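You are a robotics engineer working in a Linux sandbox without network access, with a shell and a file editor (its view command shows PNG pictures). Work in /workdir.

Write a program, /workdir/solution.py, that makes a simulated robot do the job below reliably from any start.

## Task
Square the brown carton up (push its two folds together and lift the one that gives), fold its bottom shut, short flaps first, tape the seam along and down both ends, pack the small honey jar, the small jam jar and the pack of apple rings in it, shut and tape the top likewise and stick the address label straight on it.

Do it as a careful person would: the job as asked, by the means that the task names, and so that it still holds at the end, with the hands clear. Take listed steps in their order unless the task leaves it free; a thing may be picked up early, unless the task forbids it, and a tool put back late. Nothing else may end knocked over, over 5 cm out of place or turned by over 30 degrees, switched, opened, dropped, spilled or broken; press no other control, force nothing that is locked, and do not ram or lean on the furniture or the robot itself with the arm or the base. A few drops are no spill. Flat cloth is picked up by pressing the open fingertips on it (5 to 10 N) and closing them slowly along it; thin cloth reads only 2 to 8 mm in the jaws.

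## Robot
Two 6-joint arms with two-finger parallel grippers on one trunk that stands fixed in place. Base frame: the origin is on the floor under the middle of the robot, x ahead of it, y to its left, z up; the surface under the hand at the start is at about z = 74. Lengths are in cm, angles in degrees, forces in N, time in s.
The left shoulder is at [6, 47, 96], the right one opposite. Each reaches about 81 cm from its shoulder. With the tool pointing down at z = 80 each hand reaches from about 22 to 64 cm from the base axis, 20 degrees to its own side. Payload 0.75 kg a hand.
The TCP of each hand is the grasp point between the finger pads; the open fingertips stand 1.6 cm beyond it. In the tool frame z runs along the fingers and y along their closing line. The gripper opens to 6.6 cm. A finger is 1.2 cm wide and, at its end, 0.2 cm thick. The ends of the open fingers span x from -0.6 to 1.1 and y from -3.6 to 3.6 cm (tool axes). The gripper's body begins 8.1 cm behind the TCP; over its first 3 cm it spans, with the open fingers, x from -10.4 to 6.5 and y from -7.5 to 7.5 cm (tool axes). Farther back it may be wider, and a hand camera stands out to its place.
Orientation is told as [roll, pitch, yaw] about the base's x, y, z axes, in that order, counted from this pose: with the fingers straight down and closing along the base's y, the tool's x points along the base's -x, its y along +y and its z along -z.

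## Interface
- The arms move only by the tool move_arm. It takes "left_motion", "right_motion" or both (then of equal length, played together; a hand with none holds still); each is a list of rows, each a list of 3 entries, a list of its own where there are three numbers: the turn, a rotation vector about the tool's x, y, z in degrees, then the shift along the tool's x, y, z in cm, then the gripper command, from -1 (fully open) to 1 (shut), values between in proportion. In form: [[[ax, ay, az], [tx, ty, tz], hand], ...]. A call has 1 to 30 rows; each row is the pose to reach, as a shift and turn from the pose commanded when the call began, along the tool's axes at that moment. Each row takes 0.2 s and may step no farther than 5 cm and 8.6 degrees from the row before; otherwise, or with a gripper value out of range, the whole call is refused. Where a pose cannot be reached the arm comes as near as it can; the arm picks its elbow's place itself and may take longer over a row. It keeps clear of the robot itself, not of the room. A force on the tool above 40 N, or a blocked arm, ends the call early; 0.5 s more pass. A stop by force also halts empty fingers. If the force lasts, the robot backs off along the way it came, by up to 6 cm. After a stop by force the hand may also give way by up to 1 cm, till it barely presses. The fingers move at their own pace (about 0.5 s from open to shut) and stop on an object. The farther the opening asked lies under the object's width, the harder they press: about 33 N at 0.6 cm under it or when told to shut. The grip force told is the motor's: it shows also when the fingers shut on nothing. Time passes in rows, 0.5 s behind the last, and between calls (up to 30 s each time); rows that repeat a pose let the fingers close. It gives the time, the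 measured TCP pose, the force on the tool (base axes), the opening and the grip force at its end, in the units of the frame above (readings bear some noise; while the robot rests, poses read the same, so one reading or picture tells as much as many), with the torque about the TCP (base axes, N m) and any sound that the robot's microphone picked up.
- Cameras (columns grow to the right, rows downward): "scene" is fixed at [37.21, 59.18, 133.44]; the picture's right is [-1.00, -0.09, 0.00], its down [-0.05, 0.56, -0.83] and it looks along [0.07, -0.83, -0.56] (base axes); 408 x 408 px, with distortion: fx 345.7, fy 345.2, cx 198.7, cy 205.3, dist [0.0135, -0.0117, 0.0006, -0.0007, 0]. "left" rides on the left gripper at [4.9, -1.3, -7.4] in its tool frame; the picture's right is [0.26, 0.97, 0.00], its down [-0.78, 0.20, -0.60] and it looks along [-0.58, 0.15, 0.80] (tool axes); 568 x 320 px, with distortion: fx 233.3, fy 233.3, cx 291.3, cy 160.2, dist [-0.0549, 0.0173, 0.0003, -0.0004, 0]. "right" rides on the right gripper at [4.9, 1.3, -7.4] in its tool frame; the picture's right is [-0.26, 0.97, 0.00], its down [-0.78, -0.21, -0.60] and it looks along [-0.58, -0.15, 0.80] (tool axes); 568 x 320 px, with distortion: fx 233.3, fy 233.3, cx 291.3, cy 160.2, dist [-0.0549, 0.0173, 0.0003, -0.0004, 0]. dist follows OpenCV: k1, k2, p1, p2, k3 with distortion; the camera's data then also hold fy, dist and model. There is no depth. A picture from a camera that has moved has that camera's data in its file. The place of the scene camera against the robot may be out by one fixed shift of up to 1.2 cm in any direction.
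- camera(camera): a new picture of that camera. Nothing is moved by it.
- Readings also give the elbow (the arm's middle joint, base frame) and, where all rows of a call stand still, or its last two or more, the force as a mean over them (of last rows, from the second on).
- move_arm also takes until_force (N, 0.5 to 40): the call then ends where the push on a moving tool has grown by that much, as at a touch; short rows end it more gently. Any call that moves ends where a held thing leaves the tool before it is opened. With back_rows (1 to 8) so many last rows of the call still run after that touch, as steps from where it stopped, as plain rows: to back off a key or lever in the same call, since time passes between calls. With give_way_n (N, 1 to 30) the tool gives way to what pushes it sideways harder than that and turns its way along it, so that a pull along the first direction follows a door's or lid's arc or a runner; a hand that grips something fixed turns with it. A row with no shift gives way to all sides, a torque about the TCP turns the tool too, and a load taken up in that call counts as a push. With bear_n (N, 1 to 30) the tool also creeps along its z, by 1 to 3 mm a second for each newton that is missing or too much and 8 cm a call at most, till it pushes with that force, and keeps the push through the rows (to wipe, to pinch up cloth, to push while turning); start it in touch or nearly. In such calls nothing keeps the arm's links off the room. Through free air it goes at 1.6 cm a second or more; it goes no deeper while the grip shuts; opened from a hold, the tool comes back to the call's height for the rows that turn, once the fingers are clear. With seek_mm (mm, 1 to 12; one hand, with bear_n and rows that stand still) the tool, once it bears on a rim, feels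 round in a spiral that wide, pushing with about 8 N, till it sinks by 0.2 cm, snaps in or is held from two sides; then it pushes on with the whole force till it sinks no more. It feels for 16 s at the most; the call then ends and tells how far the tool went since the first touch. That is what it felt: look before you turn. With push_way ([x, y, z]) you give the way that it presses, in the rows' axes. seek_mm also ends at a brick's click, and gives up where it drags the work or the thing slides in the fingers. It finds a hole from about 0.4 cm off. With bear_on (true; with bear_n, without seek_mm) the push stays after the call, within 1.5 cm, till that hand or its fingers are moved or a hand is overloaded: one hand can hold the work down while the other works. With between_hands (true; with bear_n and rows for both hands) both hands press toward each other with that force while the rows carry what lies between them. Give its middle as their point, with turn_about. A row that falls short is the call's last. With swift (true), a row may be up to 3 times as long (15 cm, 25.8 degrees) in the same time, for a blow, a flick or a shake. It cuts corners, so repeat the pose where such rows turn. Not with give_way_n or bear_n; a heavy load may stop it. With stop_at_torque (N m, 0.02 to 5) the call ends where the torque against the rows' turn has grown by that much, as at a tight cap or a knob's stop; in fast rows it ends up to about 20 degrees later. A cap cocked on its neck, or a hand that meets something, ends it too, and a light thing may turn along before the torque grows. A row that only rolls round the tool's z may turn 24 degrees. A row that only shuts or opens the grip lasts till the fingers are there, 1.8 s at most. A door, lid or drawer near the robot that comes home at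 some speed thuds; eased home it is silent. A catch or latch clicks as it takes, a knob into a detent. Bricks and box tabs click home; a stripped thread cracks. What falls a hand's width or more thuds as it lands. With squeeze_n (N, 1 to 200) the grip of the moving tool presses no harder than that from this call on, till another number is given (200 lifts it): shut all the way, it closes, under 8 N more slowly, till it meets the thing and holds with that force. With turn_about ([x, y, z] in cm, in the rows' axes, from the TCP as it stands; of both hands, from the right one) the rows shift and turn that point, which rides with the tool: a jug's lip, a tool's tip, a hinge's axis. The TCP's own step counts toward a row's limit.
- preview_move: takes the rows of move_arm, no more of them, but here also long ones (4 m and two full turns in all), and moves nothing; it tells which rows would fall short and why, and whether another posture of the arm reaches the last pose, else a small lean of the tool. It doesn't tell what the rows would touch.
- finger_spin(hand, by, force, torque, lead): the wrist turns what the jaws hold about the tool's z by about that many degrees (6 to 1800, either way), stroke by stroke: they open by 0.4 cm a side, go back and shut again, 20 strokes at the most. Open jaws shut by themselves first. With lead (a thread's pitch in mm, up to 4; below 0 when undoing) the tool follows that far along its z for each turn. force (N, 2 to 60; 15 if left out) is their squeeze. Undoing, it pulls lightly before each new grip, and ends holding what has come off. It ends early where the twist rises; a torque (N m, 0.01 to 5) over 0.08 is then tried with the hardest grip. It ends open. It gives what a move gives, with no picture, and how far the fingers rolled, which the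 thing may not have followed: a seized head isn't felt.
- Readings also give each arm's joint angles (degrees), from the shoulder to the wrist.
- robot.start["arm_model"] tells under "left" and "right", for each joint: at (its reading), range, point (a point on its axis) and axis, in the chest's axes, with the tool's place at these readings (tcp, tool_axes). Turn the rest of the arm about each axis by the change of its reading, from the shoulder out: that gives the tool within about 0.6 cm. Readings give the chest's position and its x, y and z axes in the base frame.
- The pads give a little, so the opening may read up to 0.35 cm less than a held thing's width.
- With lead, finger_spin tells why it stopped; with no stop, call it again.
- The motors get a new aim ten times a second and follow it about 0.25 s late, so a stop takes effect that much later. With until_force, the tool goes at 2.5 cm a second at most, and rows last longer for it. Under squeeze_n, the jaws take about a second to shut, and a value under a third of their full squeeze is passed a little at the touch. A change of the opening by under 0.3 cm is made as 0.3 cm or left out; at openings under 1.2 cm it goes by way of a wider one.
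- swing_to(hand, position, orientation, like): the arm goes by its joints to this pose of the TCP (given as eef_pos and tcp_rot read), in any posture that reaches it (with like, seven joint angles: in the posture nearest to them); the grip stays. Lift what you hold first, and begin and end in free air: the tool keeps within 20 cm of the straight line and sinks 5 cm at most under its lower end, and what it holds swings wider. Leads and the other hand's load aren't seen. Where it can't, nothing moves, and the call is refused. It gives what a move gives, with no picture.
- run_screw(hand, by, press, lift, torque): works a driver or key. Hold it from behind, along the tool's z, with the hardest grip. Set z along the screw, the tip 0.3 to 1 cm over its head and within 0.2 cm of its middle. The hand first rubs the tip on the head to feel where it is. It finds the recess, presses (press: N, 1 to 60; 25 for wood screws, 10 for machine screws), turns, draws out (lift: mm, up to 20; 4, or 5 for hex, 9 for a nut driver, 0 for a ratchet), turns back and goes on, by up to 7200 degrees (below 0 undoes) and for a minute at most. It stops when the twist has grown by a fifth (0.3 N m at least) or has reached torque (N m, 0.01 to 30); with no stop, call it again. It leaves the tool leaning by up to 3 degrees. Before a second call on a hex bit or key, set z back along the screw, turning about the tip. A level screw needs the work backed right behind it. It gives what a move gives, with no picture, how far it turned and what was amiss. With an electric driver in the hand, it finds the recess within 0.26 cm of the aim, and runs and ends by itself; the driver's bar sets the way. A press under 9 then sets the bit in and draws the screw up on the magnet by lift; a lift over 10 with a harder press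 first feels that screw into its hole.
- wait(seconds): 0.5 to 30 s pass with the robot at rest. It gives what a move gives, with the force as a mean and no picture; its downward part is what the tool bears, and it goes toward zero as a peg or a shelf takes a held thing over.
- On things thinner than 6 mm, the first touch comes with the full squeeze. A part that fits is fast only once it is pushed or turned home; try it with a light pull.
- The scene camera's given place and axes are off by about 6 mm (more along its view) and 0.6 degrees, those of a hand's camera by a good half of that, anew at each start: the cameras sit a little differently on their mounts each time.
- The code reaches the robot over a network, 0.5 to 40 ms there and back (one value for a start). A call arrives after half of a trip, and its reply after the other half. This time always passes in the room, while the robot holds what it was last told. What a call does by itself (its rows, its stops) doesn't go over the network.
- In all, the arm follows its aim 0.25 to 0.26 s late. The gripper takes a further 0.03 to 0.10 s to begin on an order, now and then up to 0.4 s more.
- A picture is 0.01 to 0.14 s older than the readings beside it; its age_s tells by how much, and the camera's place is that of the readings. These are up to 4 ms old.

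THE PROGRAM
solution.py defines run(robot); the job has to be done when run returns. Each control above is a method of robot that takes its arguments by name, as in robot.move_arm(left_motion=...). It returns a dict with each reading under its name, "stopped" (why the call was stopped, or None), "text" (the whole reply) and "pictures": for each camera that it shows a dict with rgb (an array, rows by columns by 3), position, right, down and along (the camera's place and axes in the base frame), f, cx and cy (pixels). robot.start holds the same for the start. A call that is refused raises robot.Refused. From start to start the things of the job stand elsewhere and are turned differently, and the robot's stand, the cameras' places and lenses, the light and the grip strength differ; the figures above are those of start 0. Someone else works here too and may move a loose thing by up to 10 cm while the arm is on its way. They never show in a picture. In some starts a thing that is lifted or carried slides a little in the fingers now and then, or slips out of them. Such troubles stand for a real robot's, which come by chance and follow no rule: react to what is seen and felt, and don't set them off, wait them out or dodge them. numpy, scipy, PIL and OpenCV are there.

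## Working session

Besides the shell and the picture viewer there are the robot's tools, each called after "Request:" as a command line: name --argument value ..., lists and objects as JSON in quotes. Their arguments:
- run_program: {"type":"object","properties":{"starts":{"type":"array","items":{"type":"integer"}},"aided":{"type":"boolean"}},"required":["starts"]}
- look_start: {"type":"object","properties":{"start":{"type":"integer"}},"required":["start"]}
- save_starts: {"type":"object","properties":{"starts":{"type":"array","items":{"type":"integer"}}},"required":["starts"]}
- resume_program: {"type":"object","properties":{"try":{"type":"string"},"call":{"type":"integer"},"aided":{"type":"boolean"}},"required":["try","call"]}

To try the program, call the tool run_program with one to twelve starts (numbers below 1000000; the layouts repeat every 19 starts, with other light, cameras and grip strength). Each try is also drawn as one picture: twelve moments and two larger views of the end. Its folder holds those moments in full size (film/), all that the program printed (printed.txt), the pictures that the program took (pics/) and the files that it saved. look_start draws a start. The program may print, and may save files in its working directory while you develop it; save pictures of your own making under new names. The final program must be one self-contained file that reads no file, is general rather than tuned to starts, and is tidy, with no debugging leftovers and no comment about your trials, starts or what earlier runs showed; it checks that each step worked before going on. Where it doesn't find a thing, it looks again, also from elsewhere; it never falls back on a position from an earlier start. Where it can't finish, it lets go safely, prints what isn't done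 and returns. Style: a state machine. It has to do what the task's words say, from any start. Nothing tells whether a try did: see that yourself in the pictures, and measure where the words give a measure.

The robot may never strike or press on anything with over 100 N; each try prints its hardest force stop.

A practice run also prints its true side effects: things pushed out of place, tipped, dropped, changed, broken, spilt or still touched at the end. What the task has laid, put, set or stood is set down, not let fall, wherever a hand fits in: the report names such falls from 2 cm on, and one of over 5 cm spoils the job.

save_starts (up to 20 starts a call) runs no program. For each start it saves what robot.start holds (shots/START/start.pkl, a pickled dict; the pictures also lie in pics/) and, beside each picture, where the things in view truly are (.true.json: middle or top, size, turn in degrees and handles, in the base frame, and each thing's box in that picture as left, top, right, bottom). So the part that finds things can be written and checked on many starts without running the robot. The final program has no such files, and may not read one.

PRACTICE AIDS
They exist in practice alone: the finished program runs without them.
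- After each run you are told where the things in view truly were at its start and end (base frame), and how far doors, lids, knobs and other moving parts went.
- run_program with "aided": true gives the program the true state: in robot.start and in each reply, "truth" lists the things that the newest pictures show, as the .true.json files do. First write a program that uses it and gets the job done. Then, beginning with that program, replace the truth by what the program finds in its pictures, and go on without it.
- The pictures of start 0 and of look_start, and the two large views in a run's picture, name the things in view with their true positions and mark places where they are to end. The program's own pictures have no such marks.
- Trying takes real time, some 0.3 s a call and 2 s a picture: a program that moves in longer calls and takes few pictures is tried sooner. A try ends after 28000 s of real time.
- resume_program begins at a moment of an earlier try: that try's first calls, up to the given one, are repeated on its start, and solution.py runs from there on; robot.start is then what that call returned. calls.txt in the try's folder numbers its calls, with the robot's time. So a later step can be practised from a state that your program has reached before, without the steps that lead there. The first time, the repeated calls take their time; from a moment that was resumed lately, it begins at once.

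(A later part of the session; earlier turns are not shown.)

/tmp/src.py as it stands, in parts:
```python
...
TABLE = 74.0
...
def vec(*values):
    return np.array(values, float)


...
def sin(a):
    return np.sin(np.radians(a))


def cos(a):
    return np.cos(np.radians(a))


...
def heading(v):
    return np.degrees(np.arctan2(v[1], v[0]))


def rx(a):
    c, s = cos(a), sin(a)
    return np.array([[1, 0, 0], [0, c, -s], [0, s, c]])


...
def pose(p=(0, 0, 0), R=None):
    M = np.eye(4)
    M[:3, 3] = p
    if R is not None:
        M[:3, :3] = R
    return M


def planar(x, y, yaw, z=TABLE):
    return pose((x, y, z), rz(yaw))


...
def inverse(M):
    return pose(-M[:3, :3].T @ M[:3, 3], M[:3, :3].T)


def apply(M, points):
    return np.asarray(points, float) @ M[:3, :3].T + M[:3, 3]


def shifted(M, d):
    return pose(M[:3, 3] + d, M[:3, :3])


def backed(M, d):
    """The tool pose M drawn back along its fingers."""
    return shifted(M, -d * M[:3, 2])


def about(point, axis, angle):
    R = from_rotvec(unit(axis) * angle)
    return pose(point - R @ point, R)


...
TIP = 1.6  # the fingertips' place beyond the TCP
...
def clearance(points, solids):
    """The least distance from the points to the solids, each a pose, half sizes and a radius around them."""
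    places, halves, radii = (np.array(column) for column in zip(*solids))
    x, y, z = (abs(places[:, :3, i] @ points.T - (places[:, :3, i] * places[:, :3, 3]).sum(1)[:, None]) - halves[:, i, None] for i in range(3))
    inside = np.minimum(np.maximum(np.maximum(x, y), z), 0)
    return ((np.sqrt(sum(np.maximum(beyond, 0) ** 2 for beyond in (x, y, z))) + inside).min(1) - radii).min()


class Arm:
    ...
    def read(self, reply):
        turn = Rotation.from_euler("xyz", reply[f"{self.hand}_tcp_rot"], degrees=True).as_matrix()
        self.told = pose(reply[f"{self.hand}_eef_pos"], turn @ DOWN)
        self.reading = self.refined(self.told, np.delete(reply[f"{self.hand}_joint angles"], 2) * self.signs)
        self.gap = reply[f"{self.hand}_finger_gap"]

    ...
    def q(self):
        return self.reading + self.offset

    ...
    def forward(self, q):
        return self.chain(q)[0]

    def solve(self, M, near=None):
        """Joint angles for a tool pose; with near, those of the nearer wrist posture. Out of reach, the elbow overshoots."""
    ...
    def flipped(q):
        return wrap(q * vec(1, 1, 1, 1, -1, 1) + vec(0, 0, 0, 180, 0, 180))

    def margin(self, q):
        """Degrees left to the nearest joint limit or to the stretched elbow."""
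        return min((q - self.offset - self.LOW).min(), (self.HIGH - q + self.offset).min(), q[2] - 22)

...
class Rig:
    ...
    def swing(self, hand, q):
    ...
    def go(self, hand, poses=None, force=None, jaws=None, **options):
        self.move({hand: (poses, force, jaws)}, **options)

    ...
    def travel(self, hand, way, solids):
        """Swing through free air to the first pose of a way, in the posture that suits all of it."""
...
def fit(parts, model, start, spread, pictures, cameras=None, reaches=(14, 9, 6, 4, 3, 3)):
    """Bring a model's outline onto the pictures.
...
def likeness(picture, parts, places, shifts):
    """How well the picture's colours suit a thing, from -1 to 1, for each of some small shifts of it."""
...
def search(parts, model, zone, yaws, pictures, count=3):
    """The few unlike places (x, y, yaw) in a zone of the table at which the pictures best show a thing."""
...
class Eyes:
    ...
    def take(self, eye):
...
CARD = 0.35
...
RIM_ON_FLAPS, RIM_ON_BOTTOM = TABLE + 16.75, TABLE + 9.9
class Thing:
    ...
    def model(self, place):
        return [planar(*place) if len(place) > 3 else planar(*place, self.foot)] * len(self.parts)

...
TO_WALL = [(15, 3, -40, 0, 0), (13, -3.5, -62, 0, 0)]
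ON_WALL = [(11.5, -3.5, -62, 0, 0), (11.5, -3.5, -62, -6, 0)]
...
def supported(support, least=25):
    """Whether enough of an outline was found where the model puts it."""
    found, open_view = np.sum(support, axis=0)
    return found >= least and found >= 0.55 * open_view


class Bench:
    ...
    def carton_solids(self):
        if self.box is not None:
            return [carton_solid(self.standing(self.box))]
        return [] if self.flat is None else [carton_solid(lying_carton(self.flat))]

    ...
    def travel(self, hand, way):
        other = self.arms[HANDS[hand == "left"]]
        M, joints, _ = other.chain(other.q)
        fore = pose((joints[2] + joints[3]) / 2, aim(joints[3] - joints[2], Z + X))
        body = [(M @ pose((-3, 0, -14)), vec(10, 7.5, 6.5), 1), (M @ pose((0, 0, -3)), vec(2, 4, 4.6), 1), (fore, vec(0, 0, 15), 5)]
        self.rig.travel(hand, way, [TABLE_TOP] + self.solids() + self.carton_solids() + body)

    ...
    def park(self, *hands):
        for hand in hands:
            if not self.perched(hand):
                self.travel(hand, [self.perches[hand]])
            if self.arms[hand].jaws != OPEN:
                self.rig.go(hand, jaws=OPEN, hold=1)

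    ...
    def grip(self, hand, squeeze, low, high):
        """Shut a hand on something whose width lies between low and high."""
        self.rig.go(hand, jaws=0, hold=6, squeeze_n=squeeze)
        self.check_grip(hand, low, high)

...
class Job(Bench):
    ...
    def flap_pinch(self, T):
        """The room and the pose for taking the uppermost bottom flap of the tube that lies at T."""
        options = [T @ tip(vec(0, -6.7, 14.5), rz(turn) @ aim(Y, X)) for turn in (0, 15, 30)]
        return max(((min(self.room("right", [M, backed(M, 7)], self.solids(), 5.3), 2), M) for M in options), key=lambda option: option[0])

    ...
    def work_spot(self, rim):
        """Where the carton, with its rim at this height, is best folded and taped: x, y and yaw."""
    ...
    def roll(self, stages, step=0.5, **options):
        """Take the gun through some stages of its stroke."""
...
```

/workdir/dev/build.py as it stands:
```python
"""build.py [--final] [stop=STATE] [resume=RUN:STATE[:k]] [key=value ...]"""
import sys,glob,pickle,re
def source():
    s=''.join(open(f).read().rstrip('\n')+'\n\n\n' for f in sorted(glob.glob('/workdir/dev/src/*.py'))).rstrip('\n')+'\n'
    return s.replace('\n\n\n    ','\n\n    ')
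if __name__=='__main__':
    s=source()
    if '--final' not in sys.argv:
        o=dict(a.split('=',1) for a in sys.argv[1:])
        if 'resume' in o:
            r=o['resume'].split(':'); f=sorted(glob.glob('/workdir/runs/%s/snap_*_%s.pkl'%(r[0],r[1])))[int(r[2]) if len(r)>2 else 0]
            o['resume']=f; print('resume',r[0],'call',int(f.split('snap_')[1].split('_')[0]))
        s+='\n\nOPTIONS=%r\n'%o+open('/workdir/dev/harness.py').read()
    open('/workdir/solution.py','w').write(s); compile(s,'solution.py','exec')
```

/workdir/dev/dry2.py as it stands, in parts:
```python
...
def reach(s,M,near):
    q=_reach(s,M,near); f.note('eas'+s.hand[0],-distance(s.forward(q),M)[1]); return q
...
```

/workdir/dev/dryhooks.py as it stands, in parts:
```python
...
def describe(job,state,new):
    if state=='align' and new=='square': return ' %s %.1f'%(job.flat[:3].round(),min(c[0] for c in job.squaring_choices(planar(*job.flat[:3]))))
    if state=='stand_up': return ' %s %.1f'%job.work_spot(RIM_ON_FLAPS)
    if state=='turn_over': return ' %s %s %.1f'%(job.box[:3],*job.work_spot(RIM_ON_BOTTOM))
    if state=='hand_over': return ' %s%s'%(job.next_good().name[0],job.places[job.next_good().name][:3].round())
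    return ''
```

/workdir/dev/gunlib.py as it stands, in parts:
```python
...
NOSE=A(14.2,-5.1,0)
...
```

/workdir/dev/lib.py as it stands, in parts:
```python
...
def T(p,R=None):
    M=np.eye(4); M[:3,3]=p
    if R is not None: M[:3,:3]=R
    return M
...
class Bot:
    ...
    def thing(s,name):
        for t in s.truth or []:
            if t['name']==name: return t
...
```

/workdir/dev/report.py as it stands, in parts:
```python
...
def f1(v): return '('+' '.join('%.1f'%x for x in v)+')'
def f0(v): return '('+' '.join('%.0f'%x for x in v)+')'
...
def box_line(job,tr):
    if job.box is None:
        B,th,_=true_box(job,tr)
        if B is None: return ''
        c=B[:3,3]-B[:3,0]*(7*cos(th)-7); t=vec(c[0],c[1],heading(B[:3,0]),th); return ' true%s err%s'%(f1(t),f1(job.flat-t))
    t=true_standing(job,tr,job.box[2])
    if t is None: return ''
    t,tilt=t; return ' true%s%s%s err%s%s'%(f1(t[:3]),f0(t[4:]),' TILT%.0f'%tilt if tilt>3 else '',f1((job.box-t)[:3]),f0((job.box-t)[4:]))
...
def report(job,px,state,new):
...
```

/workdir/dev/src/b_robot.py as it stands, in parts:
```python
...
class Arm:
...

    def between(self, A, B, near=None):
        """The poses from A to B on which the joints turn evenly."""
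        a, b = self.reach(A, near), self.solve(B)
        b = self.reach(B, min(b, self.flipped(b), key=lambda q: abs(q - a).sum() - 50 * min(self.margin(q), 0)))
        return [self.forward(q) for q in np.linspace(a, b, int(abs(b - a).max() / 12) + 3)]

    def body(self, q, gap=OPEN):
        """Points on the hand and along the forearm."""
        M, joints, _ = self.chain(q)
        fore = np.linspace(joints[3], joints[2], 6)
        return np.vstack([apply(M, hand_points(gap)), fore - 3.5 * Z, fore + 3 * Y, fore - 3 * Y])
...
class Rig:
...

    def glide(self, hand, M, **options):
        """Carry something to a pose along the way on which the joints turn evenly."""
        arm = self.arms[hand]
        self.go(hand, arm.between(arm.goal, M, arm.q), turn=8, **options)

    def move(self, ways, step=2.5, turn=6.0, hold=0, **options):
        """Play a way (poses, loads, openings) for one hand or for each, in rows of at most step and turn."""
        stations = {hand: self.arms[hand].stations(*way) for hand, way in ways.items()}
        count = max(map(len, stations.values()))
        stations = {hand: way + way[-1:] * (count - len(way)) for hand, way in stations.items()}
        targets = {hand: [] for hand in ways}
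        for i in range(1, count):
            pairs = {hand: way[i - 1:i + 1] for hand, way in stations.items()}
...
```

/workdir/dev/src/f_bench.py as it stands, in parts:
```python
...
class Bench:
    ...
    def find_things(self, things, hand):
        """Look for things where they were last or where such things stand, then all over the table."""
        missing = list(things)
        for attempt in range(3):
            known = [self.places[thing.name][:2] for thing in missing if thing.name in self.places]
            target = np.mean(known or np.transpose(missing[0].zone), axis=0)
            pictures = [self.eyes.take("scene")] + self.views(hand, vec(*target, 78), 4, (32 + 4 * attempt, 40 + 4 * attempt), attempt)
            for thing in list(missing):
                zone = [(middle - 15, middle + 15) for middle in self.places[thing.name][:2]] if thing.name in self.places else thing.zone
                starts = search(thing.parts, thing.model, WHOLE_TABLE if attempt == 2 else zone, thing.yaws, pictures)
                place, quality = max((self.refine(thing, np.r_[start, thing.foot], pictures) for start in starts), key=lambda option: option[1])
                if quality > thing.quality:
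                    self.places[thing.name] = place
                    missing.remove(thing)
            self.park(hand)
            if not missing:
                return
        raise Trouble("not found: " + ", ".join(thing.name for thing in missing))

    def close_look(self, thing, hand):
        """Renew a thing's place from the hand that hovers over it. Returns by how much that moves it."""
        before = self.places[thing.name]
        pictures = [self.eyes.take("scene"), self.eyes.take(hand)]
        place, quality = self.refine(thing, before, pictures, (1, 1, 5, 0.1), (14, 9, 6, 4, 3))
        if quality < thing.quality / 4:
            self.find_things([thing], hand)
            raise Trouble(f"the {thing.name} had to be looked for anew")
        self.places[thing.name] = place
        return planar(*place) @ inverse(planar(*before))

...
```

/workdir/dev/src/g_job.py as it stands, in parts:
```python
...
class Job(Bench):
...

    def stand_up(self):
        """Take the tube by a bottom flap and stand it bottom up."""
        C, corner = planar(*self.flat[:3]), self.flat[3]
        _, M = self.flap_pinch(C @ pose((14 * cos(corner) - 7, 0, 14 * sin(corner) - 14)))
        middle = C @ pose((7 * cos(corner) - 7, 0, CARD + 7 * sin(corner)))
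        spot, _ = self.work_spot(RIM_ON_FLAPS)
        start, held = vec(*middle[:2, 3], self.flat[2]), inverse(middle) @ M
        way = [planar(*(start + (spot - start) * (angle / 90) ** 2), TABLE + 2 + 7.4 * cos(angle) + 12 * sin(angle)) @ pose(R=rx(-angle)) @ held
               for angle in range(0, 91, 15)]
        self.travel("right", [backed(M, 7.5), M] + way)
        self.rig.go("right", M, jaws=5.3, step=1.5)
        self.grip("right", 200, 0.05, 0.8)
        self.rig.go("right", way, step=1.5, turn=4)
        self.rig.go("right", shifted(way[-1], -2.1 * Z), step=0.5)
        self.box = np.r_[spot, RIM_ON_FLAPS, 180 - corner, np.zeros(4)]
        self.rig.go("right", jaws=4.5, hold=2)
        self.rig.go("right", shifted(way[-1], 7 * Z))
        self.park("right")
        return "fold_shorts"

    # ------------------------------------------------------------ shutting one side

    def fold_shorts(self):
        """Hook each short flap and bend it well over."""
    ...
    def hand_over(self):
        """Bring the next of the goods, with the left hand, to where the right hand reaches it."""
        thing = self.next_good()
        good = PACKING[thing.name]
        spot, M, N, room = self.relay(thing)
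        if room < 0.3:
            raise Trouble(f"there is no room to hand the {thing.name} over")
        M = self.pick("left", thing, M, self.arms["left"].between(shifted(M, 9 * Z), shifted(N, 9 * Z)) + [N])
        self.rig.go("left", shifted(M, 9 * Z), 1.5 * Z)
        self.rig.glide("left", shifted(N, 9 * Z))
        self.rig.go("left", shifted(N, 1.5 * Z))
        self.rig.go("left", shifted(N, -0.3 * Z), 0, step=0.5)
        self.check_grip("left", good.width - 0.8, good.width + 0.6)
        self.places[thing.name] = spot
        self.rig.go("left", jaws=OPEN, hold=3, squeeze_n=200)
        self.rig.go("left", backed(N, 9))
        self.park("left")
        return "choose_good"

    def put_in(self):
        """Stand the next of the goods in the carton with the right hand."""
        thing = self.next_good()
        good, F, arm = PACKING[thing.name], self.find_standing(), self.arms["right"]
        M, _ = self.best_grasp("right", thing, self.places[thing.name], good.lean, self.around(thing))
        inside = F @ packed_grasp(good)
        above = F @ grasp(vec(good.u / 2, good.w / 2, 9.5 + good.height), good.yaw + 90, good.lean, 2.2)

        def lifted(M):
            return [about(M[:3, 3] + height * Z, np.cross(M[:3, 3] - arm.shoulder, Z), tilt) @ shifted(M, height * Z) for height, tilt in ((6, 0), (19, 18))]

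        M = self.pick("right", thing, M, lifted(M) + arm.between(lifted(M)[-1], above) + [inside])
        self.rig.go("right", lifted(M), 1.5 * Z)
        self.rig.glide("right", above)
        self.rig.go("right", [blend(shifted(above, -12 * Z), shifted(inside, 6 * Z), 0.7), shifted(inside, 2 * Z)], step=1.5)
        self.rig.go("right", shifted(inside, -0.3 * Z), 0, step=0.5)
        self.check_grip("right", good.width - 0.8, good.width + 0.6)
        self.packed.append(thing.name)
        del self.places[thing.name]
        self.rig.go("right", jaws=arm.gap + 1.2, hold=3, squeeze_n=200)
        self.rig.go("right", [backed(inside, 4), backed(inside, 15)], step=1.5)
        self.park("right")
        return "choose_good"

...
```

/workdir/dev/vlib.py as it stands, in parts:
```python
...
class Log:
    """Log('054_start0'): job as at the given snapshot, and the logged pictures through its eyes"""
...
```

View /workdir/view/a.png

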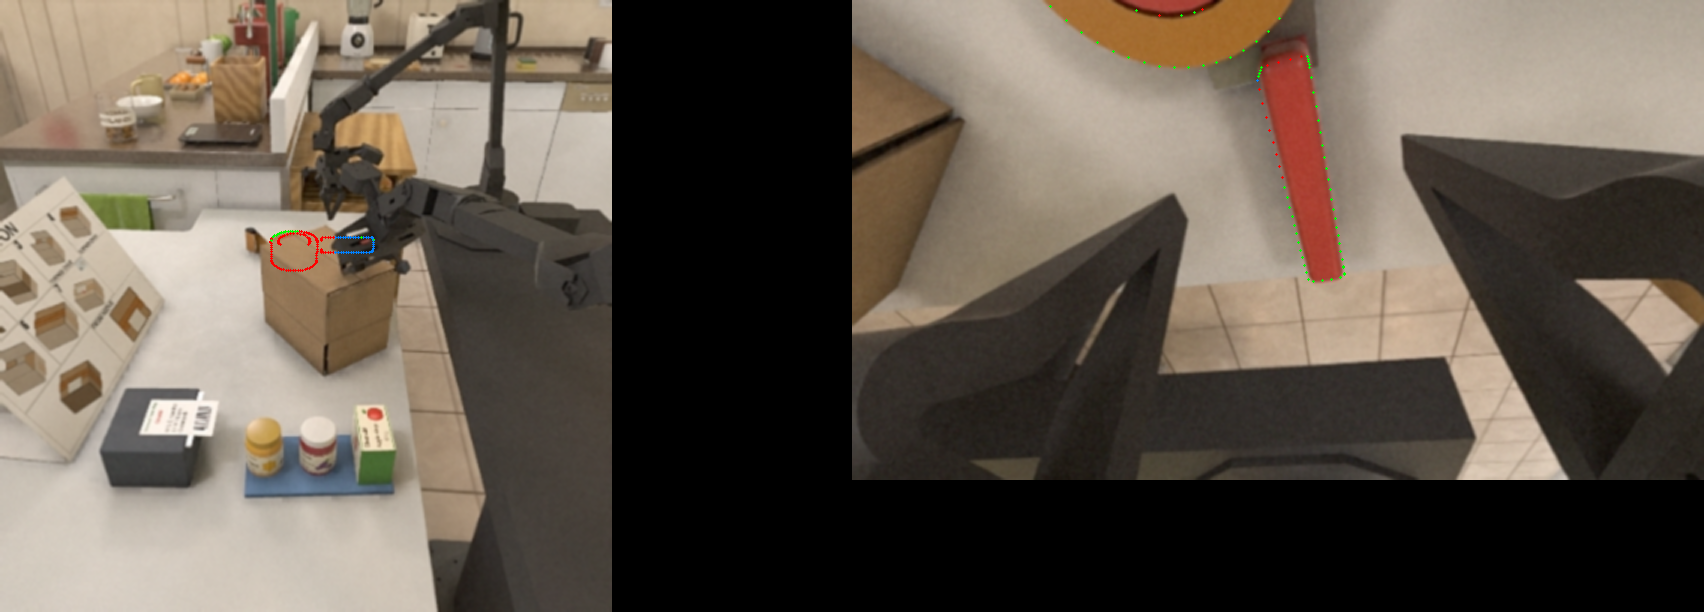

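```bash
cd /workdir; python3 - <<'E'
import re
def sub(f,a,b):
    p='/workdir/dev/src/'+f; s=open(p).read(); assert s.count(a)==1,(f,a,s.count(a)); open(p,'w').write(s.replace(a,b))
open('/workdir/dev/ed.py','w').write('''def sub(f,a,b):
    import glob
    p=glob.glob('/workdir/dev/src/'+f+'*')[0]; s=open(p).read(); assert s.count(a)==1,(f,a[:60],s.count(a)); open(p,'w').write(s.replace(a,b))
def method(f,name,new):
    """replace a method/function by name"""
    import glob,re
    p=glob.glob('/workdir/dev/src/'+f+'*')[0]; s=open(p).read()
    m=re.search(r'^( *)def %s\\(.*?(?=\\n\\n+(?:\\1(?:def |@|# -)|[A-Za-z#@])|\\Z)'%name,s,re.S|re.M); assert m,name
    open(p,'w').write(s[:m.start()]+new.strip('\\n')+s[m.end():])
''')
E
python3 - <<'E'
exec(open('/workdir/dev/ed.py').read())
method('b','glide','''
    def glide(self, hand, M, **options):
        """Carry something to a pose so that the joints turn evenly. Rows cannot pass the straight wrist, a swing can."""
        arm = self.arms[hand]
        joints = arm.between(arm.goal, M, arm.q)
        straight = [i for i, q in enumerate(joints[:-1]) if abs(q[4]) < 14]
        if straight:
            self.go(hand, [arm.forward(q) for q in joints[:max(straight[0], 1)]], turn=8, **options)
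            joints = joints[straight[-1] + 1:]
            self.swing(hand, joints[0])
        self.go(hand, [arm.forward(q) for q in joints], turn=8, **options)
''')
method('b','between','''
    def between(self, A, B, near=None):
        """Evenly spaced joint angles from pose A to pose B."""
        a, b = self.reach(A, near), self.solve(B)
        b = self.reach(B, min(b, self.flipped(b), key=lambda q: abs(q - a).sum() - 50 * min(self.margin(q), 0)))
        return np.linspace(a, b, int(abs(b - a).max() / 10) + 3)

    def glide_way(self, A, B):
        return [self.forward(q) for q in self.between(A, B)]
''')
sub('g','self.arms["left"].between(shifted(M, 9 * Z), shifted(N, 9 * Z))','self.arms["left"].glide_way(shifted(M, 9 * Z), shifted(N, 9 * Z))')
sub('g','arm.between(lifted(M)[-1], above)','arm.glide_way(lifted(M)[-1], above)')
method('g','stand_up','''
    def stand_up(self):
        """Take the tube by a bottom flap and stand it bottom up."""
        C, corner = planar(*self.flat[:3]), self.flat[3]
        _, M = self.flap_pinch(C @ pose((14 * cos(corner) - 7, 0, 14 * sin(corner) - 14)))
        middle = C @ pose((7 * cos(corner) - 7, 0, CARD + 7 * sin(corner)))
        spot, _ = self.work_spot(RIM_ON_FLAPS)
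        held = inverse(middle) @ M
        lifted = [shifted(M, 5 * Z), shifted(about(M[:3, 3], C[:3, 0], -20) @ M, 13 * Z)]
        down = planar(*spot, TABLE + 11.9) @ pose(R=rx(-90)) @ held
        self.travel("right", [backed(M, 7.5), M] + lifted + self.arms["right"].glide_way(lifted[-1], shifted(down, 7 * Z)))
        self.rig.go("right", M, jaws=5.3, step=1.5)
        self.grip("right", 200, 0.05, 0.8)
        self.rig.go("right", lifted, step=1.5, turn=4)
        self.rig.glide("right", shifted(down, 7 * Z))
        self.rig.go("right", shifted(down, 2 * Z))
        self.rig.go("right", down, step=0.5)
        self.box = np.r_[spot, RIM_ON_FLAPS, 180 - corner, np.zeros(4)]
        self.rig.go("right", jaws=4.5, hold=2)
        self.rig.go("right", shifted(down, 9 * Z))
        self.park("right")
        return "fold_shorts"
''')
method('f','refine','''
    def unhidden(self, pictures, place):
        """Those pictures in which the carton does not stand in the way to a place."""
        target = vec(*place[:2], TABLE + 5)
        return [picture for picture in pictures
                if not self.carton_solids() or clearance(np.linspace(target, picture.pose[:3, 3], 40), self.carton_solids()) > 1.5]

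    def refine(self, thing, place, pictures, spread=(1.5, 1.5, 10, 0.4), reaches=(9, 6, 4, 3, 3)):
        """The thing's place near the given one, how well the pictures show it there, and their support."""
        pictures = self.unhidden(pictures, place) or pictures
        place, _, support = fit(thing.parts, thing.model, place, spread, pictures, reaches=reaches)
        alike = np.mean([likeness(picture, thing.parts, thing.model(place), np.zeros((1, 3))) for picture in pictures])
        return place, max(alike, 0) * support[:, 0].sum(), support
''')
sub('f','place, quality = max((self.refine','place, quality, _ = max((self.refine')
sub('f','''place, quality = self.refine(thing, before, pictures, (1, 1, 5, 0.1), (14, 9, 6, 4, 3))
        if quality < thing.quality / 4:''','''place, _, support = self.refine(thing, before, pictures, (1, 1, 5, 0.1), (14, 9, 6, 4, 3))
        if not supported(support[-1:], 12):''')
E
cat dev/dryhooks.py; python3 dev/dry2.py 0,11,18 stop=fold_shorts v=1; python3 dev/build.py resume=058_start0:take_gun stop=label
```

```text
def prepare(job,state): pass
def describe(job,state,new):
    if state=='align' and new=='square': return ' %s %.1f'%(job.flat[:3].round(),min(c[0] for c in job.squaring_choices(planar(*job.flat[:3]))))
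    if state=='stand_up': return ' %s %.1f'%job.work_spot(RIM_ON_FLAPS)
    if state=='turn_over': return ' %s %s %.1f'%(job.box[:3],*job.work_spot(RIM_ON_BOTTOM))
    if state=='hand_over': return ' %s%s'%(job.next_good().name[0],job.places[job.next_good().name][:3].round())
    return ''
0 align | align [ 51. -18. -72.] 1.9 | square | square | stand_up [ 39. -17. -50.] 2.0 n=44
11 align | align [  44.   -8. -102.] 0.9 | square | square | stand_up [ 39. -17. -50.] 2.0 n=49
18 align | align [ 51. -11. -72.] 1.8 | square | square | stand_up [ 39. -17. -50.] 2.0 n=44
resume 058_start0 call 242
```

Request:
resume_program --try "058_start0" --call 242 --aided true

```text
start 0: the program ran to its end; ended at 488 s after 51 calls; force stops 1, the hardest at 40 N; side effects: parcel right is still touched; parcel back is still touched; parcel left is still touched; picture: runs/059_start0/film.png
truly, at the start (base frame, cm): brown carton middle [49.7, -12.4, 74.2], turned -120.0 degrees; small honey jar middle [46.4, 12.6, 78.2], turned -84.0 degrees; brown carton inside top [46.1, -10.3, 81.3], turned -120.0 degrees; small jam jar middle [39.1, 11.8, 78.2], turned -84.0 degrees; pack of apple rings middle [31.8, 11.1, 78.3], turned -84.0 degrees; address label middle [58.0, 11.1, 81.5], turned -87.0 degrees; brown carton back bottom flap middle [35.5, -20.3, 75.1], turned to 0.0 degrees (shut 90.0, open 0.0); brown carton front bottom flap middle [42.5, -8.2, 74.2], turned to 0.0 degrees (shut 90.0, open 0.0); brown carton back wall middle [42.8, -24.5, 75.1], turned to 178.0 degrees (shut 90.0, open 0.0); brown carton left bottom flap middle [44.3, -5.8, 74.8], turned to 0.0 degrees (shut 90.0, open 0.0); farm goods board middle [39.1, 11.8, 74.4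], turned -84.0 degrees; brown carton left wall middle [51.2, -9.8, 74.8], turned to 2.0 degrees (shut 90.0, open 0.0); brown carton back top flap middle [50.0, -28.7, 75.1], turned to 0.0 degrees (shut 90.0, open 0.0); brown carton front top flap middle [57.0, -16.6, 74.2], turned to 0.0 degrees (shut 90.0, open 0.0); brown carton left top flap middle [58.2, -13.8, 74.8], turned to 0.0 degrees (shut 90.0, open 0.0)
truly, at the end (base frame, cm): brown carton middle [38.7, -20.6, 86.2], turned -72.0 degrees; small honey jar middle [46.4, 12.6, 78.2], turned -84.0 degrees; brown carton inside top [45.4, -18.5, 90.7], turned -72.0 degrees; small jam jar middle [39.1, 11.8, 78.2], turned -84.0 degrees; pack of apple rings middle [31.8, 11.1, 78.3], turned -84.0 degrees; address label middle [58.0, 11.1, 81.5], turned -87.0 degrees; brown carton left wall middle [42.4, -9.0, 86.8], turned to 87.2 degrees (shut 90.0, open 0.0); brown carton right wall middle [48.9, -28.3, 86.2], turned to 87.2 degrees (shut 90.0, open 0.0); brown carton left bottom flap middle [43.3, -12.6, 91.2], turned to 88.6 degrees (shut 90.0, open 0.0); brown carton right bottom flap middle [47.8, -25.1, 90.8], turned to 88.6 degrees (shut 90.0, open 0.0); brown carton back wall middle [52.6, -16.7, 86.8], turned to 92.8 degrees (shut 90.0, open 0.0); brown carton right top flap middle [49.1, -28.0, 78.2], turned to 0.0 degrees (shut 90.0, open 0.0); brown carton left top flap middle [42.7, -8.6, 78.9], turned to -0.0 degrees (shut 90.0, open 0.0); brown carton front bottom flap middle [41.2, -20.1, 93.4], turned to 51.2 degrees (shut 90.0, open 0.0); brown carton back bottom flap middle [49.7, -17.9, 93.7], turned to 51.2 degrees (shut 90.0, open 0.0); brown carton front top flap middle [38.9, -20.2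, 77.8], turned to -0.8 degrees (shut 90.0, open 0.0)
truly, parts that move: brown carton back bottom flap turns from 90 (shut) to 0 (open) degrees: 0 at the start, -1.4 to 90.3 on the way, 51.2 at the end; brown carton front bottom flap turns from 90 (shut) to 0 (open) degrees: 0 at the start, 0 to 90.3 on the way, 51.2 at the end; brown carton back wall turns from 90 (shut) to 0 (open) degrees: 178 at the start, 45 to 178 on the way, 92.8 at the end; brown carton left bottom flap turns from 90 (shut) to 0 (open) degrees: 0 at the start, -0.1 to 103.9 on the way, 88.6 at the end; brown carton left wall turns from 90 (shut) to 0 (open) degrees: 2 at the start, 2 to 135 on the way, 87.2 at the end; brown carton back top flap turns from 90 (shut) to 0 (open) degrees: 0 at the start, -0.3 to 2.5 on the way, 0.6 at the end; brown carton front top flap turns from 90 (shut) to 0 (open) degrees: 0 at the start, -0.9 to 2.2 on the way, -0.8 at the end; brown carton left top flap turns from 90 (shut) to 0 (open) degrees: 0 at the start, 0 to 0 on the way, -0 at the end
252 take_gun>tape
275 tape>return_gun
287 return_gun>turn_over true(45.4 -18.1 -72.3)(90 52 87 51 87) err(-0.0 -0.1 -0.5)(-0 35 3 41 3)
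  !! 293 carry:1536 row 7 (left hand):  at 40 N
 CRASH 293 turn_over Stopped('stopped in row 7 (left hand): the force on the tool passed its limit at 40 N (the [('step', 1226), ('turn_over', 1544), ('carry', 1536), ('move', 409), ('play', 442)]
```

```bash
cd /workdir; cat > dev/gunlog.py <<'E'
"""gunlog.py RUN a b: believed roller (u,w,z,tilt) vs truth where known"""
exec(open('/workdir/dev/vlib.py').read()); exec(open('/workdir/dev/report.py').read())
lg=Log(sys.argv[1],'tape',int(sys.argv[4]) if len(sys.argv)>4 else 0); job=lg.job; a,b=int(sys.argv[2]),int(sys.argv[3]); F=planar(*job.box[:4])
def st(G):
    R=np.column_stack([-Z,X,-Y]).T@G[:3,:3]; return f1(apply(G,NOSE))+' t%.0f'%heading(R[:,0])
for i,e in enumerate(lg.log):
    if a<=e['n']<=b and e['kind']!='pic':
        job.arms['right'].read(e['last']); M=job.arms['right'].tool; nx=e if 'tool' in e else lg.log[min(i+1,len(lg.log)-1)]
        s='%d %s goal%s is%s F%s g%.2f'%(e['n'],e['who'][:2][-1],st(inverse(F)@nx['goal']['right']@job.gun_held),st(inverse(F)@M@job.gun_held),f0(F[:3,:3].T@e['last']['right_force']),e['last']['right_finger_gap'])
        job.arms['left'].read(e['last']); s+=' L'+f1(apply(inverse(F)@job.arms['left'].tool,Z*TIP))
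        print(s)
E
python3 dev/gunlog.py 059_start0 243 280; cat dev/gunlib.py; cat dev/exp_flip.py
```

```text
243 grip_gun:1446 goal(33.1 -10.9 -19.2) t19 is(32.6 -11.5 -20.7) t18 F(6 6 -3) g6.59 L(-6.4 -0.1 0.4)
245 grip_gun:1447 goal(33.1 -10.9 -19.2) t19 is(32.6 -11.6 -20.7) t18 F(4 5 -2) g6.59 L(-6.4 -0.1 0.4)
247 take_gun:1455 goal(33.2 -11.0 -29.1) t20 is(33.4 -11.0 -29.0) t20 F(1 2 3) g4.59 L(-6.4 -0.1 0.4)
248 grip_gun:1450 goal(33.2 -11.0 -29.1) t20 is(33.3 -11.1 -29.1) t20 F(2 2 6) g2.17 L(-6.4 -0.1 0.4)
249 step:1226 goal(36.2 -5.8 -4.1) t20 is(36.2 -6.2 -4.7) t19 F(-5 -7 -7) g2.17 L(-6.4 -0.1 0.4)
250 step:1226 goal(39.2 -0.9 2.0) t41 is(39.2 -0.9 1.7) t41 F(6 7 -2) g2.17 L(-6.4 -0.1 0.4)
251 step:1226 goal(13.6 4.1 7.6) t-28 is(13.6 4.0 7.5) t-28 F(-5 -8 -11) g2.17 L(-6.4 -0.1 0.4)
252 step:1226 goal(17.0 -0.0 8.0) t-0 is(16.9 0.0 7.9) t-0 F(-6 -7 -10) g2.17 L(-6.4 -0.1 0.4)
253 tape:1483 goal(13.0 -0.0 -3.5) t-62 is(13.2 -0.2 -3.9) t-61 F(-10 -7 -3) g2.17 L(-6.4 -0.1 0.4)
254 tape:1484 goal(11.5 0.0 -3.5) t-62 is(10.5 -0.1 -4.2) t-63 F(11 7 -7) g2.17 L(-6.4 -0.1 0.4)
255 tape:1485 goal(11.5 0.0 0.5) t-68 is(10.6 -0.0 0.7) t-70 F(1 -0 -9) g2.17 L(-6.4 -0.1 0.4)
256 tape:1488 goal(11.3 -0.0 1.3) t-65 is(10.4 0.1 1.5) t-67 F(14 9 -6) g2.17 L(-6.4 -0.1 0.4)
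257 tape:1488 goal(11.3 -0.0 2.0) t-65 is(10.4 0.1 2.2) t-67 F(6 4 -8) g2.17 L(-6.4 -0.1 0.4)
258 tape:1488 goal(11.3 -0.0 2.7) t-65 is(10.3 -0.1 3.1) t-67 F(-0 -0 -8) g2.17 L(-6.4 -0.1 0.4)
259 tape:1488 goal(11.3 -0.0 3.4) t-65 is(10.4 0.0 3.6) t-67 F(0 0 -9) g2.17 L(-6.4 -0.1 0.4)
260 tape:1491 goal(9.0 0.0 1.6) t-23 is(8.2 -0.4 0.5) t-24 F(8 9 -0) g2.17 L(-6.4 -0.1 0.4)
261 tape:1491 goal(2.0 0.0 1.5) t-10 is(1.5 -0.9 -0.1) t-11 F(4 9 -2) g2.17 L(-6.4 -0.1 0.4)
262 step:1226 goal(2.0 0.0 1.5) t-10 is(1.4 -0.9 -0.1) t-11 F(4 9 -2) g2.17 L(-6.1 0.0 3.4)
263 step:1226 goal(2.0 0.0 1.5) t-10 is(1.4 -1.0 -0.1) t-11 F(4 8 -3) g2.17 L(-1.7 5.4 2.3)
264 step:1226 goal(2.0 0.0 1.5) t-10 is(1.4 -1.0 -0.1) t-11 F(3 8 -2) g2.17 L(-1.7 5.5 2.2)
265 tape:1495 goal(-6.1 0.0 1.1) t9 is(-6.8 -0.9 -0.2) t9 F(2 -8 -10) g2.17 L(-1.7 5.4 2.2)
266 tape:1495 goal(-10.4 0.0 1.1) t39 is(-11.3 -0.6 -0.1) t38 F(9 -8 -7) g2.17 L(-1.7 5.4 2.2)
267 tape:1495 goal(-11.5 0.0 0.3) t60 is(-11.5 -0.4 -0.6) t60 F(11 -10 -6) g2.17 L(-1.7 5.4 2.2)
268 tape:1496 goal(-11.5 0.0 -4.5) t66 is(-11.0 -0.4 -5.2) t66 F(-1 1 -1) g2.17 L(-1.7 5.4 2.2)
269 tape:1497 goal(-11.9 -0.0 -5.0) t25 is(-11.1 -0.3 -5.7) t26 F(-7 9 -4) g2.17 L(-1.7 5.4 2.2)
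270 tape:1498 goal(-16.0 0.0 8.0) t0 is(-16.2 -0.1 7.7) t0 F(-1 1 -8) g2.17 L(-1.7 5.4 2.2)
271 step:1226 goal(-16.0 0.0 8.0) t0 is(-16.3 -0.0 7.9) t-0 F(-1 2 -7) g2.17 L(-7.9 11.6 10.3)
272 park:1086 goal(-16.0 0.0 8.0) t0 is(-16.3 -0.0 8.0) t-0 F(-2 4 -6) g2.17 L(-17.5 14.4 21.2)
273 park:1086 goal(-16.0 0.0 8.0) t0 is(-16.3 0.0 8.1) t-0 F(-2 3 -6) g2.17 L(-31.5 14.6 27.1)
274 tape:1500 goal(-16.0 0.0 8.0) t0 is(-16.3 0.0 8.1) t-1 F(-2 3 -6) g2.17 L(-32.2 14.6 28.3)
275 tape:1501 goal(18.0 0.0 10.0) t0 is(18.0 -0.2 9.9) t-0 F(-7 -10 -13) g2.17 L(-32.3 14.6 28.5)
276 step:1226 goal(25.5 8.6 0.3) t-22 is(25.6 8.5 0.1) t-22 F(0 2 -0) g2.17 L(-32.3 14.6 28.5)
277 step:1226 goal(38.8 -1.5 -8.1) t20 is(39.0 -1.6 -8.3) t20 F(1 2 -1) g2.17 L(-32.3 14.6 28.5)
278 step:1226 goal(33.2 -11.0 -29.1) t20 is(33.2 -10.8 -29.0) t20 F(1 1 4) g2.18 L(-32.3 14.6 28.6)
279 step:1226 goal(33.2 -11.0 -29.1) t20 is(33.2 -11.2 -29.2) t20 F(1 1 1) g4.58 L(-32.4 14.6 28.6)
280 step:1226 goal(33.2 -11.0 -19.1) t20 is(33.0 -10.8 -19.2) t19 F(-0 0 -5) g4.58 L(-32.4 14.6 28.6)
from lib import *
NOSE=A(14.2,-5.1,0)
def GP(F,u,z,tilt,w=.4,side=0):
    R=np.column_stack([-Z,X,-Y])@rz(tilt)@ry(side)
    return F@T(A(u,w,z)-R@NOSE,R)
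def gmove(b,pts,**k):
    """pts: (u,z,tilt,fu,fz)"""
    F=b.mem['F']; Hi=inv(b.mem['H']); Ms=[];fs=[]
    for u,z,t,fu,fz in pts:
        G=GP(F,u,z,t); M=G@Hi; f=F[:3,:3]@A(fu,0,fz)
        Ms.append(M); fs.append(np.r_[f+Z*3,(np.cross(ap(G,NOSE)-M[:3,3],f)+np.cross(ap(G,[2,0,0])-M[:3,3],Z*3))/100])
    k.setdefault('step',.8); k.setdefault('turn',4)
    return b.go('right',Ms,f=fs,**k)
def gshow(b,tag=''):
    t=b.thing('red tape gun'); G=b.meas('right')@b.mem['H']; Fi=inv(b.mem['F']); s=''
    if t:
        c=np.array(t['centre']); d=unit(c-t['handles'][0]); d0=unit(G[:3,:3]@A(9.38,1.72,0)); r=np.degrees(np.cross(d0,d))
        s='true %s rot %s'%(np.round(ap(Fi,c+Rv(r)@G[:3,:3]@NOSE),1),np.round(G[:3,:3].T@r)[1:])
    print(b.n,tag,'nose',np.round(ap(Fi@G,NOSE),1),s,'gap',b.last['right_finger_gap'])
import sys; sys.path.insert(0,'/workdir/dev')
from gunlib import *
def run(robot):
    b=Bot(robot,('041',106))
    try: main(b)
    finally: b.save()
def main(b):
    F=b.mem['F']; RL=F[:3,:3]@aim(unit(A(1,-1,0))-Z,x=-Z); S=lambda z: tip(ap(F,[-2,5.5,z]),RL,1.6)
    gmove(b,[(14,0,-30,0,0),(13,-4.5,-65,0,0)],step=1.5); gshow(b,'pre')
    gmove(b,[(11.5,-4.5,-65,0,0),(11.5,-4.5,-65,-5,0)],step=.4,hold=3); gshow(b,'wall')
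    gmove(b,[(11.5,-3,-68,-5,4),(11.5,.5,-68,-5,4)],step=.5); gshow(b,'up')
    nu=lambda: ap(inv(F)@b.meas('right')@b.mem['H'],NOSE)[0]
    u0=nu()
    for z in(1.3,2,2.7,3.4):
        gmove(b,[(11.3,z,-65,-5,4)],step=.5)
        if nu()<u0-.6: break
    for p in((10.3,2.2,-45,-5,1),(9.3,1.7,-25,-4,-4),(7,1.5,-10,-3,-7)):
        gmove(b,[p],step=.5)
    gmove(b,[(2,1.5,-10,-3,-9)],step=.5); gshow(b,'top')
    b.go('left',shift(b.goal['left'],Z*4),f=0,step=1)
    b.go('left',[S(4),S(1.2)],g=1); b.go('left',S(.6),f=-Z*12,step=.5); bshow(b,'side')
    gmove(b,[(-4,1.5,0,-2,-8),(-9.5,1.5,25,-1,-5)],step=.5); gshow(b,'end'); b.pic('scene','end')
    gmove(b,[(-11,1.2,45,-1,-4),(-11.5,.3,60,2,-3)],step=.5); gshow(b,'corner')
    gmove(b,[(-11.5,-2,70,4,-2),(-11.5,-4.5,70,4,-2)],step=.5); gshow(b,'down'); bshow(b); b.pic('scene','down')
    gmove(b,[(-10.35-max(1.15,2.3*sc(t)[1]-1.3*sc(t)[0]),-5,t,3,-2) for t in(55,45,35,25)],step=.5); gshow(b,'cut')
    gmove(b,[(-16,-5,20,0,0),(-18,8,0,0,0)],step=1.5)
    b.go('left',[S(5),shift(S(15),Y*10)],f=0); bshow(b)
    gmove(b,[(-10,10,0,0,0),(20,8,0,0,0)],step=2.5)
    M=b.mem['M']; G=b.mem['G']; n=G[:3,0]; k=b.kin['right']
    arc=lambda a: shift(M,n*(19.7-19.7*sc(a)[1]+2.9*sc(a)[0])+Z*(19.7*sc(a)[0]+2.9*sc(a)[1]-2.9))
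    q0=b.q('right'); q1=k.ik(shift(arc(56),Z*6))
    b.go('right',[k.fk(q0+(q1-q0)*s) for s in np.linspace(0,1,7)[1:]],turn=8); b.pic('scene','off')
    b.go('right',[arc(a) for a in(56,48,40,32,24,16,8,0)],f=[Z*a/20 for a in(56,48,40,32,24,16,8,0)],step=1); b.pic('scene'); print(b.thing('red tape gun'),G[:3,3])
    b.grip('right',-.3,hold=2); b.go('right',shift(M,Z*14)); b.pic('scene'); print(b.thing('red tape gun'))
    flip(b)
def flip(b):
    F=rim(b,'flip'); u=F[:3,0]; k=b.kin['right']
    end=lambda sg,c,d=0: tip(A(sg*(10.35+d),-3.3,-3.5),aim(-X*sg*sc(c)[1]+Y*sc(c)[0],x=Y),1.6)
    E=about(A(0,0,-8.2),X,-90)
    jump(b,'right',[F@shift(end(1,50,5),Z*10),F@end(1,50),F@E@end(1,50)]); jump(b,'left',[F@shift(end(-1,30,6),Z*12),F@end(-1,30),F@E@end(-1,30)])
    b.path(left=F@end(-1,30,3),right=F@end(1,50,3),gl=-.4,gr=-.4)
    L,R=end(-1,30,.3),end(1,50,.45)
    b.path(left=F@L,right=F@R,step=.6); b.show('left'); b.show('right')
    b.path(fl=u*10,fr=-u*10,hold=1); b.show('left'); b.show('right'); rim(b,'squeeze')
    def B(a,lift): return F@T([0,0,-8.55+7.35*sc(a)[0]+8.55*sc(a)[1]+lift])@about(A(0,0,-8.2),X,-a)
    for an in ((0,15,30,45),(60,75,90)):
        b.path(left=[B(a,1.5)@L for a in an],right=[B(a,1.5)@R for a in an],step=1,turn=4); b.pic('scene','turn'); bshow(b); b.show('left'); b.show('right')
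    b.path(left=B(90,0)@L,right=B(90,0)@R,step=.4); b.path(fl=0,fr=0); b.path(left=shift(b.goal['left'],-u*3),right=shift(b.goal['right'],u*3),step=1)
    b.path(left=[shift(b.goal['left'],Z*15),shift(b.goal['left'],Z*18+Y*15)],right=shift(b.goal['right'],Z*12)); b.pic('scene','lying'); bshow(b)
```

View /workdir/runs/059_start0/film.png

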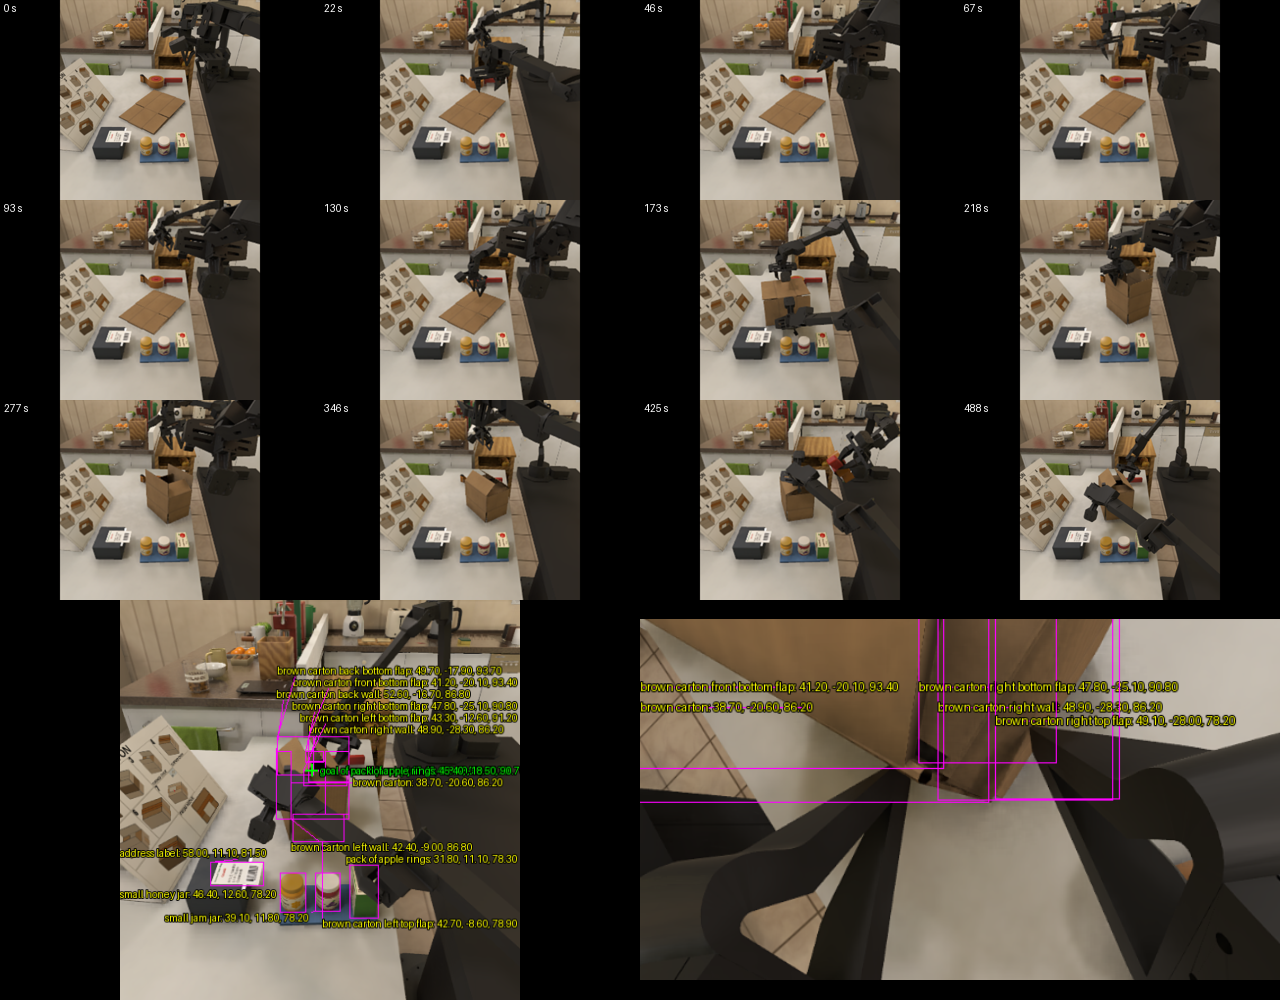

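```bash
cd /workdir; cat > dev/x.py <<'E'
def experiment(job,px):
    for eye in ('scene','right','left'): job.eyes.take(eye)
    t=px.seen['red tape gun']; print(t)
    M=job.arms['right'].tool; G=M@job.gun_held
    print('centre',apply(inverse(G)@job.dev_T,t['centre']),'handle',apply(inverse(G)@job.dev_T,t['handles'][0]))
    for st,step in((TO_WALL,1.5),(ON_WALL,.4)):
        job.roll(st,step)
        for eye in ('scene','right','left'): job.eyes.take(eye)
        t=px.seen['red tape gun']; M=job.arms['right'].tool; G=M@job.gun_held
        print('centre',apply(inverse(G)@job.dev_T,t['centre']),'handle',apply(inverse(G)@job.dev_T,t['handles'][0]),box_line(job,px.fresh))
E
python3 dev/build.py resume=059_start0:tape exp=dev/x.py
```

```text
resume 059_start0 call 252
```

Request:
resume_program --try "059_start0" --call 252 --aided true

```text
start 0: the program ran to its end; ended at 393 s after 17 calls; force stops 0; side effects: parcel back bottom is still touched; parcel front bottom is still touched; parcel gun is still touched; picture: runs/060_start0/film.png
truly, at the start (base frame, cm): brown carton middle [49.7, -12.4, 74.2], turned -120.0 degrees; small honey jar middle [46.4, 12.6, 78.2], turned -84.0 degrees; brown carton inside top [46.1, -10.3, 81.3], turned -120.0 degrees; small jam jar middle [39.1, 11.8, 78.2], turned -84.0 degrees; pack of apple rings middle [31.8, 11.1, 78.3], turned -84.0 degrees; address label middle [58.0, 11.1, 81.5], turned -87.0 degrees; brown carton back bottom flap middle [35.5, -20.3, 75.1], turned to 0.0 degrees (shut 90.0, open 0.0); brown carton front bottom flap middle [42.5, -8.2, 74.2], turned to 0.0 degrees (shut 90.0, open 0.0); brown carton back wall middle [42.8, -24.5, 75.1], turned to 178.0 degrees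 (shut 90.0, open 0.0); brown carton left bottom flap middle [44.3, -5.8, 74.8], turned to 0.0 degrees (shut 90.0, open 0.0); farm goods board middle [39.1, 11.8, 74.4], turned -84.0 degrees; brown carton left wall middle [51.2, -9.8, 74.8], turned to 2.0 degrees (shut 90.0, open 0.0); brown carton back top flap middle [50.0, -28.7, 75.1], turned to 0.0 degrees (shut 90.0, open 0.0); brown carton front top flap middle [57.0, -16.6, 74.2], turned to 0.0 degrees (shut 90.0, open 0.0); brown carton left top flap middle [58.2, -13.8, 74.8], turned to 0.0 degrees (shut 90.0, open 0.0)
truly, at the end (base frame, cm): brown carton middle [33.8, -23.6, 85.9], turned -52.0 degrees; small honey jar middle [46.4, 12.6, 78.2], turned -84.0 degrees; brown carton inside top [39.4, -19.2, 90.1], turned -52.0 degrees; small jam jar middle [39.1, 11.8, 78.2], turned -84.0 degrees; pack of apple rings middle [31.8, 11.1, 78.3], turned -84.0 degrees; address label middle [58.0, 11.1, 81.5], turned -87.0 degrees; brown carton left bottom flap middle [35.3, -14.0, 90.3], turned to 90.0 degrees (shut 90.0, open 0.0); red tape gun middle [54.1, -42.2, 89.3], turned -178.0 degrees; brown carton left wall middle [33.1, -11.2, 85.9], turned to 89.9 degrees (shut 90.0, open 0.0); brown carton front bottom flap middle [36.6, -21.4, 90.7], turned to 90.3 degrees (shut 90.0, open 0.0); brown carton back bottom flap middle [42.3, -16.9, 90.7], turned to 90.3 degrees (shut 90.0, open 0.0); brown carton back wall middle [45.1, -14.7, 85.9], turned to 90.1 degrees (shut 90.0, open 0.0); brown carton right bottom flap middle [43.5, -24.4, 90.3], turned to 90.0 degrees (shut 90.0, open 0.0); brown carton left top flap middle [33.1, -11.2, 77.9], turned to 0.0 degrees (shut 90.0, open 0.0); brown carton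 back top flap middle [45.0, -14.8, 77.5], turned to 0.9 degrees (shut 90.0, open 0.0); brown carton right wall middle [45.8, -27.2, 85.9], turned to 89.9 degrees (shut 90.0, open 0.0)
truly, parts that move: brown carton back bottom flap turns from 90 (shut) to 0 (open) degrees: 0 at the start, 0 to 90.3 on the way, 90.3 at the end; brown carton front bottom flap turns from 90 (shut) to 0 (open) degrees: 0 at the start, 0 to 90.3 on the way, 90.3 at the end; brown carton back wall turns from 90 (shut) to 0 (open) degrees: 178 at the start, 90.1 to 178 on the way, 90.1 at the end; brown carton left bottom flap turns from 90 (shut) to 0 (open) degrees: 0 at the start, 0 to 90 on the way, 90 at the end; brown carton left wall turns from 90 (shut) to 0 (open) degrees: 2 at the start, 2 to 89.9 on the way, 89.9 at the end; brown carton back top flap turns from 90 (shut) to 0 (open) degrees: 0 at the start, 0 to 0.9 on the way, 0.9 at the end; brown carton front top flap turns from 90 (shut) to 0 (open) degrees: 0 at the start, 0 to 1.1 on the way, 1.1 at the end; brown carton left top flap turns from 90 (shut) to 0 (open) degrees: 0 at the start, 0 to 0 on the way, 0 at the end
{'name': 'red tape gun', 'centre': [50.7, -38.4, 115.0], 'size': [30.7, 12.5, 5.8], 'yaw': -141.0, 'tilt': 36, 'foot_top_z': [103.6, 126.5], 'handles': [[55.6, -32.4, 120.6]]}
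centre [-2.2  0.   3. ] handle [-7.8 -1.7 -4.5]
centre [-1.8  0.1  2.9] handle [-7.9 -1.7 -4.2]  true(40.0 -18.7 -51.0)(90 90 90 90 90) err(-0.0 -0.1 -0.3)(-0 -6 0 1 0)
centre [-1.9  0.   2.9] handle [-8.  -1.8 -4.1]  true(40.0 -18.7 -51.0)(90 90 90 90 90) err(-0.0 -0.1 -0.3)(-0 -6 0 1 0)
```

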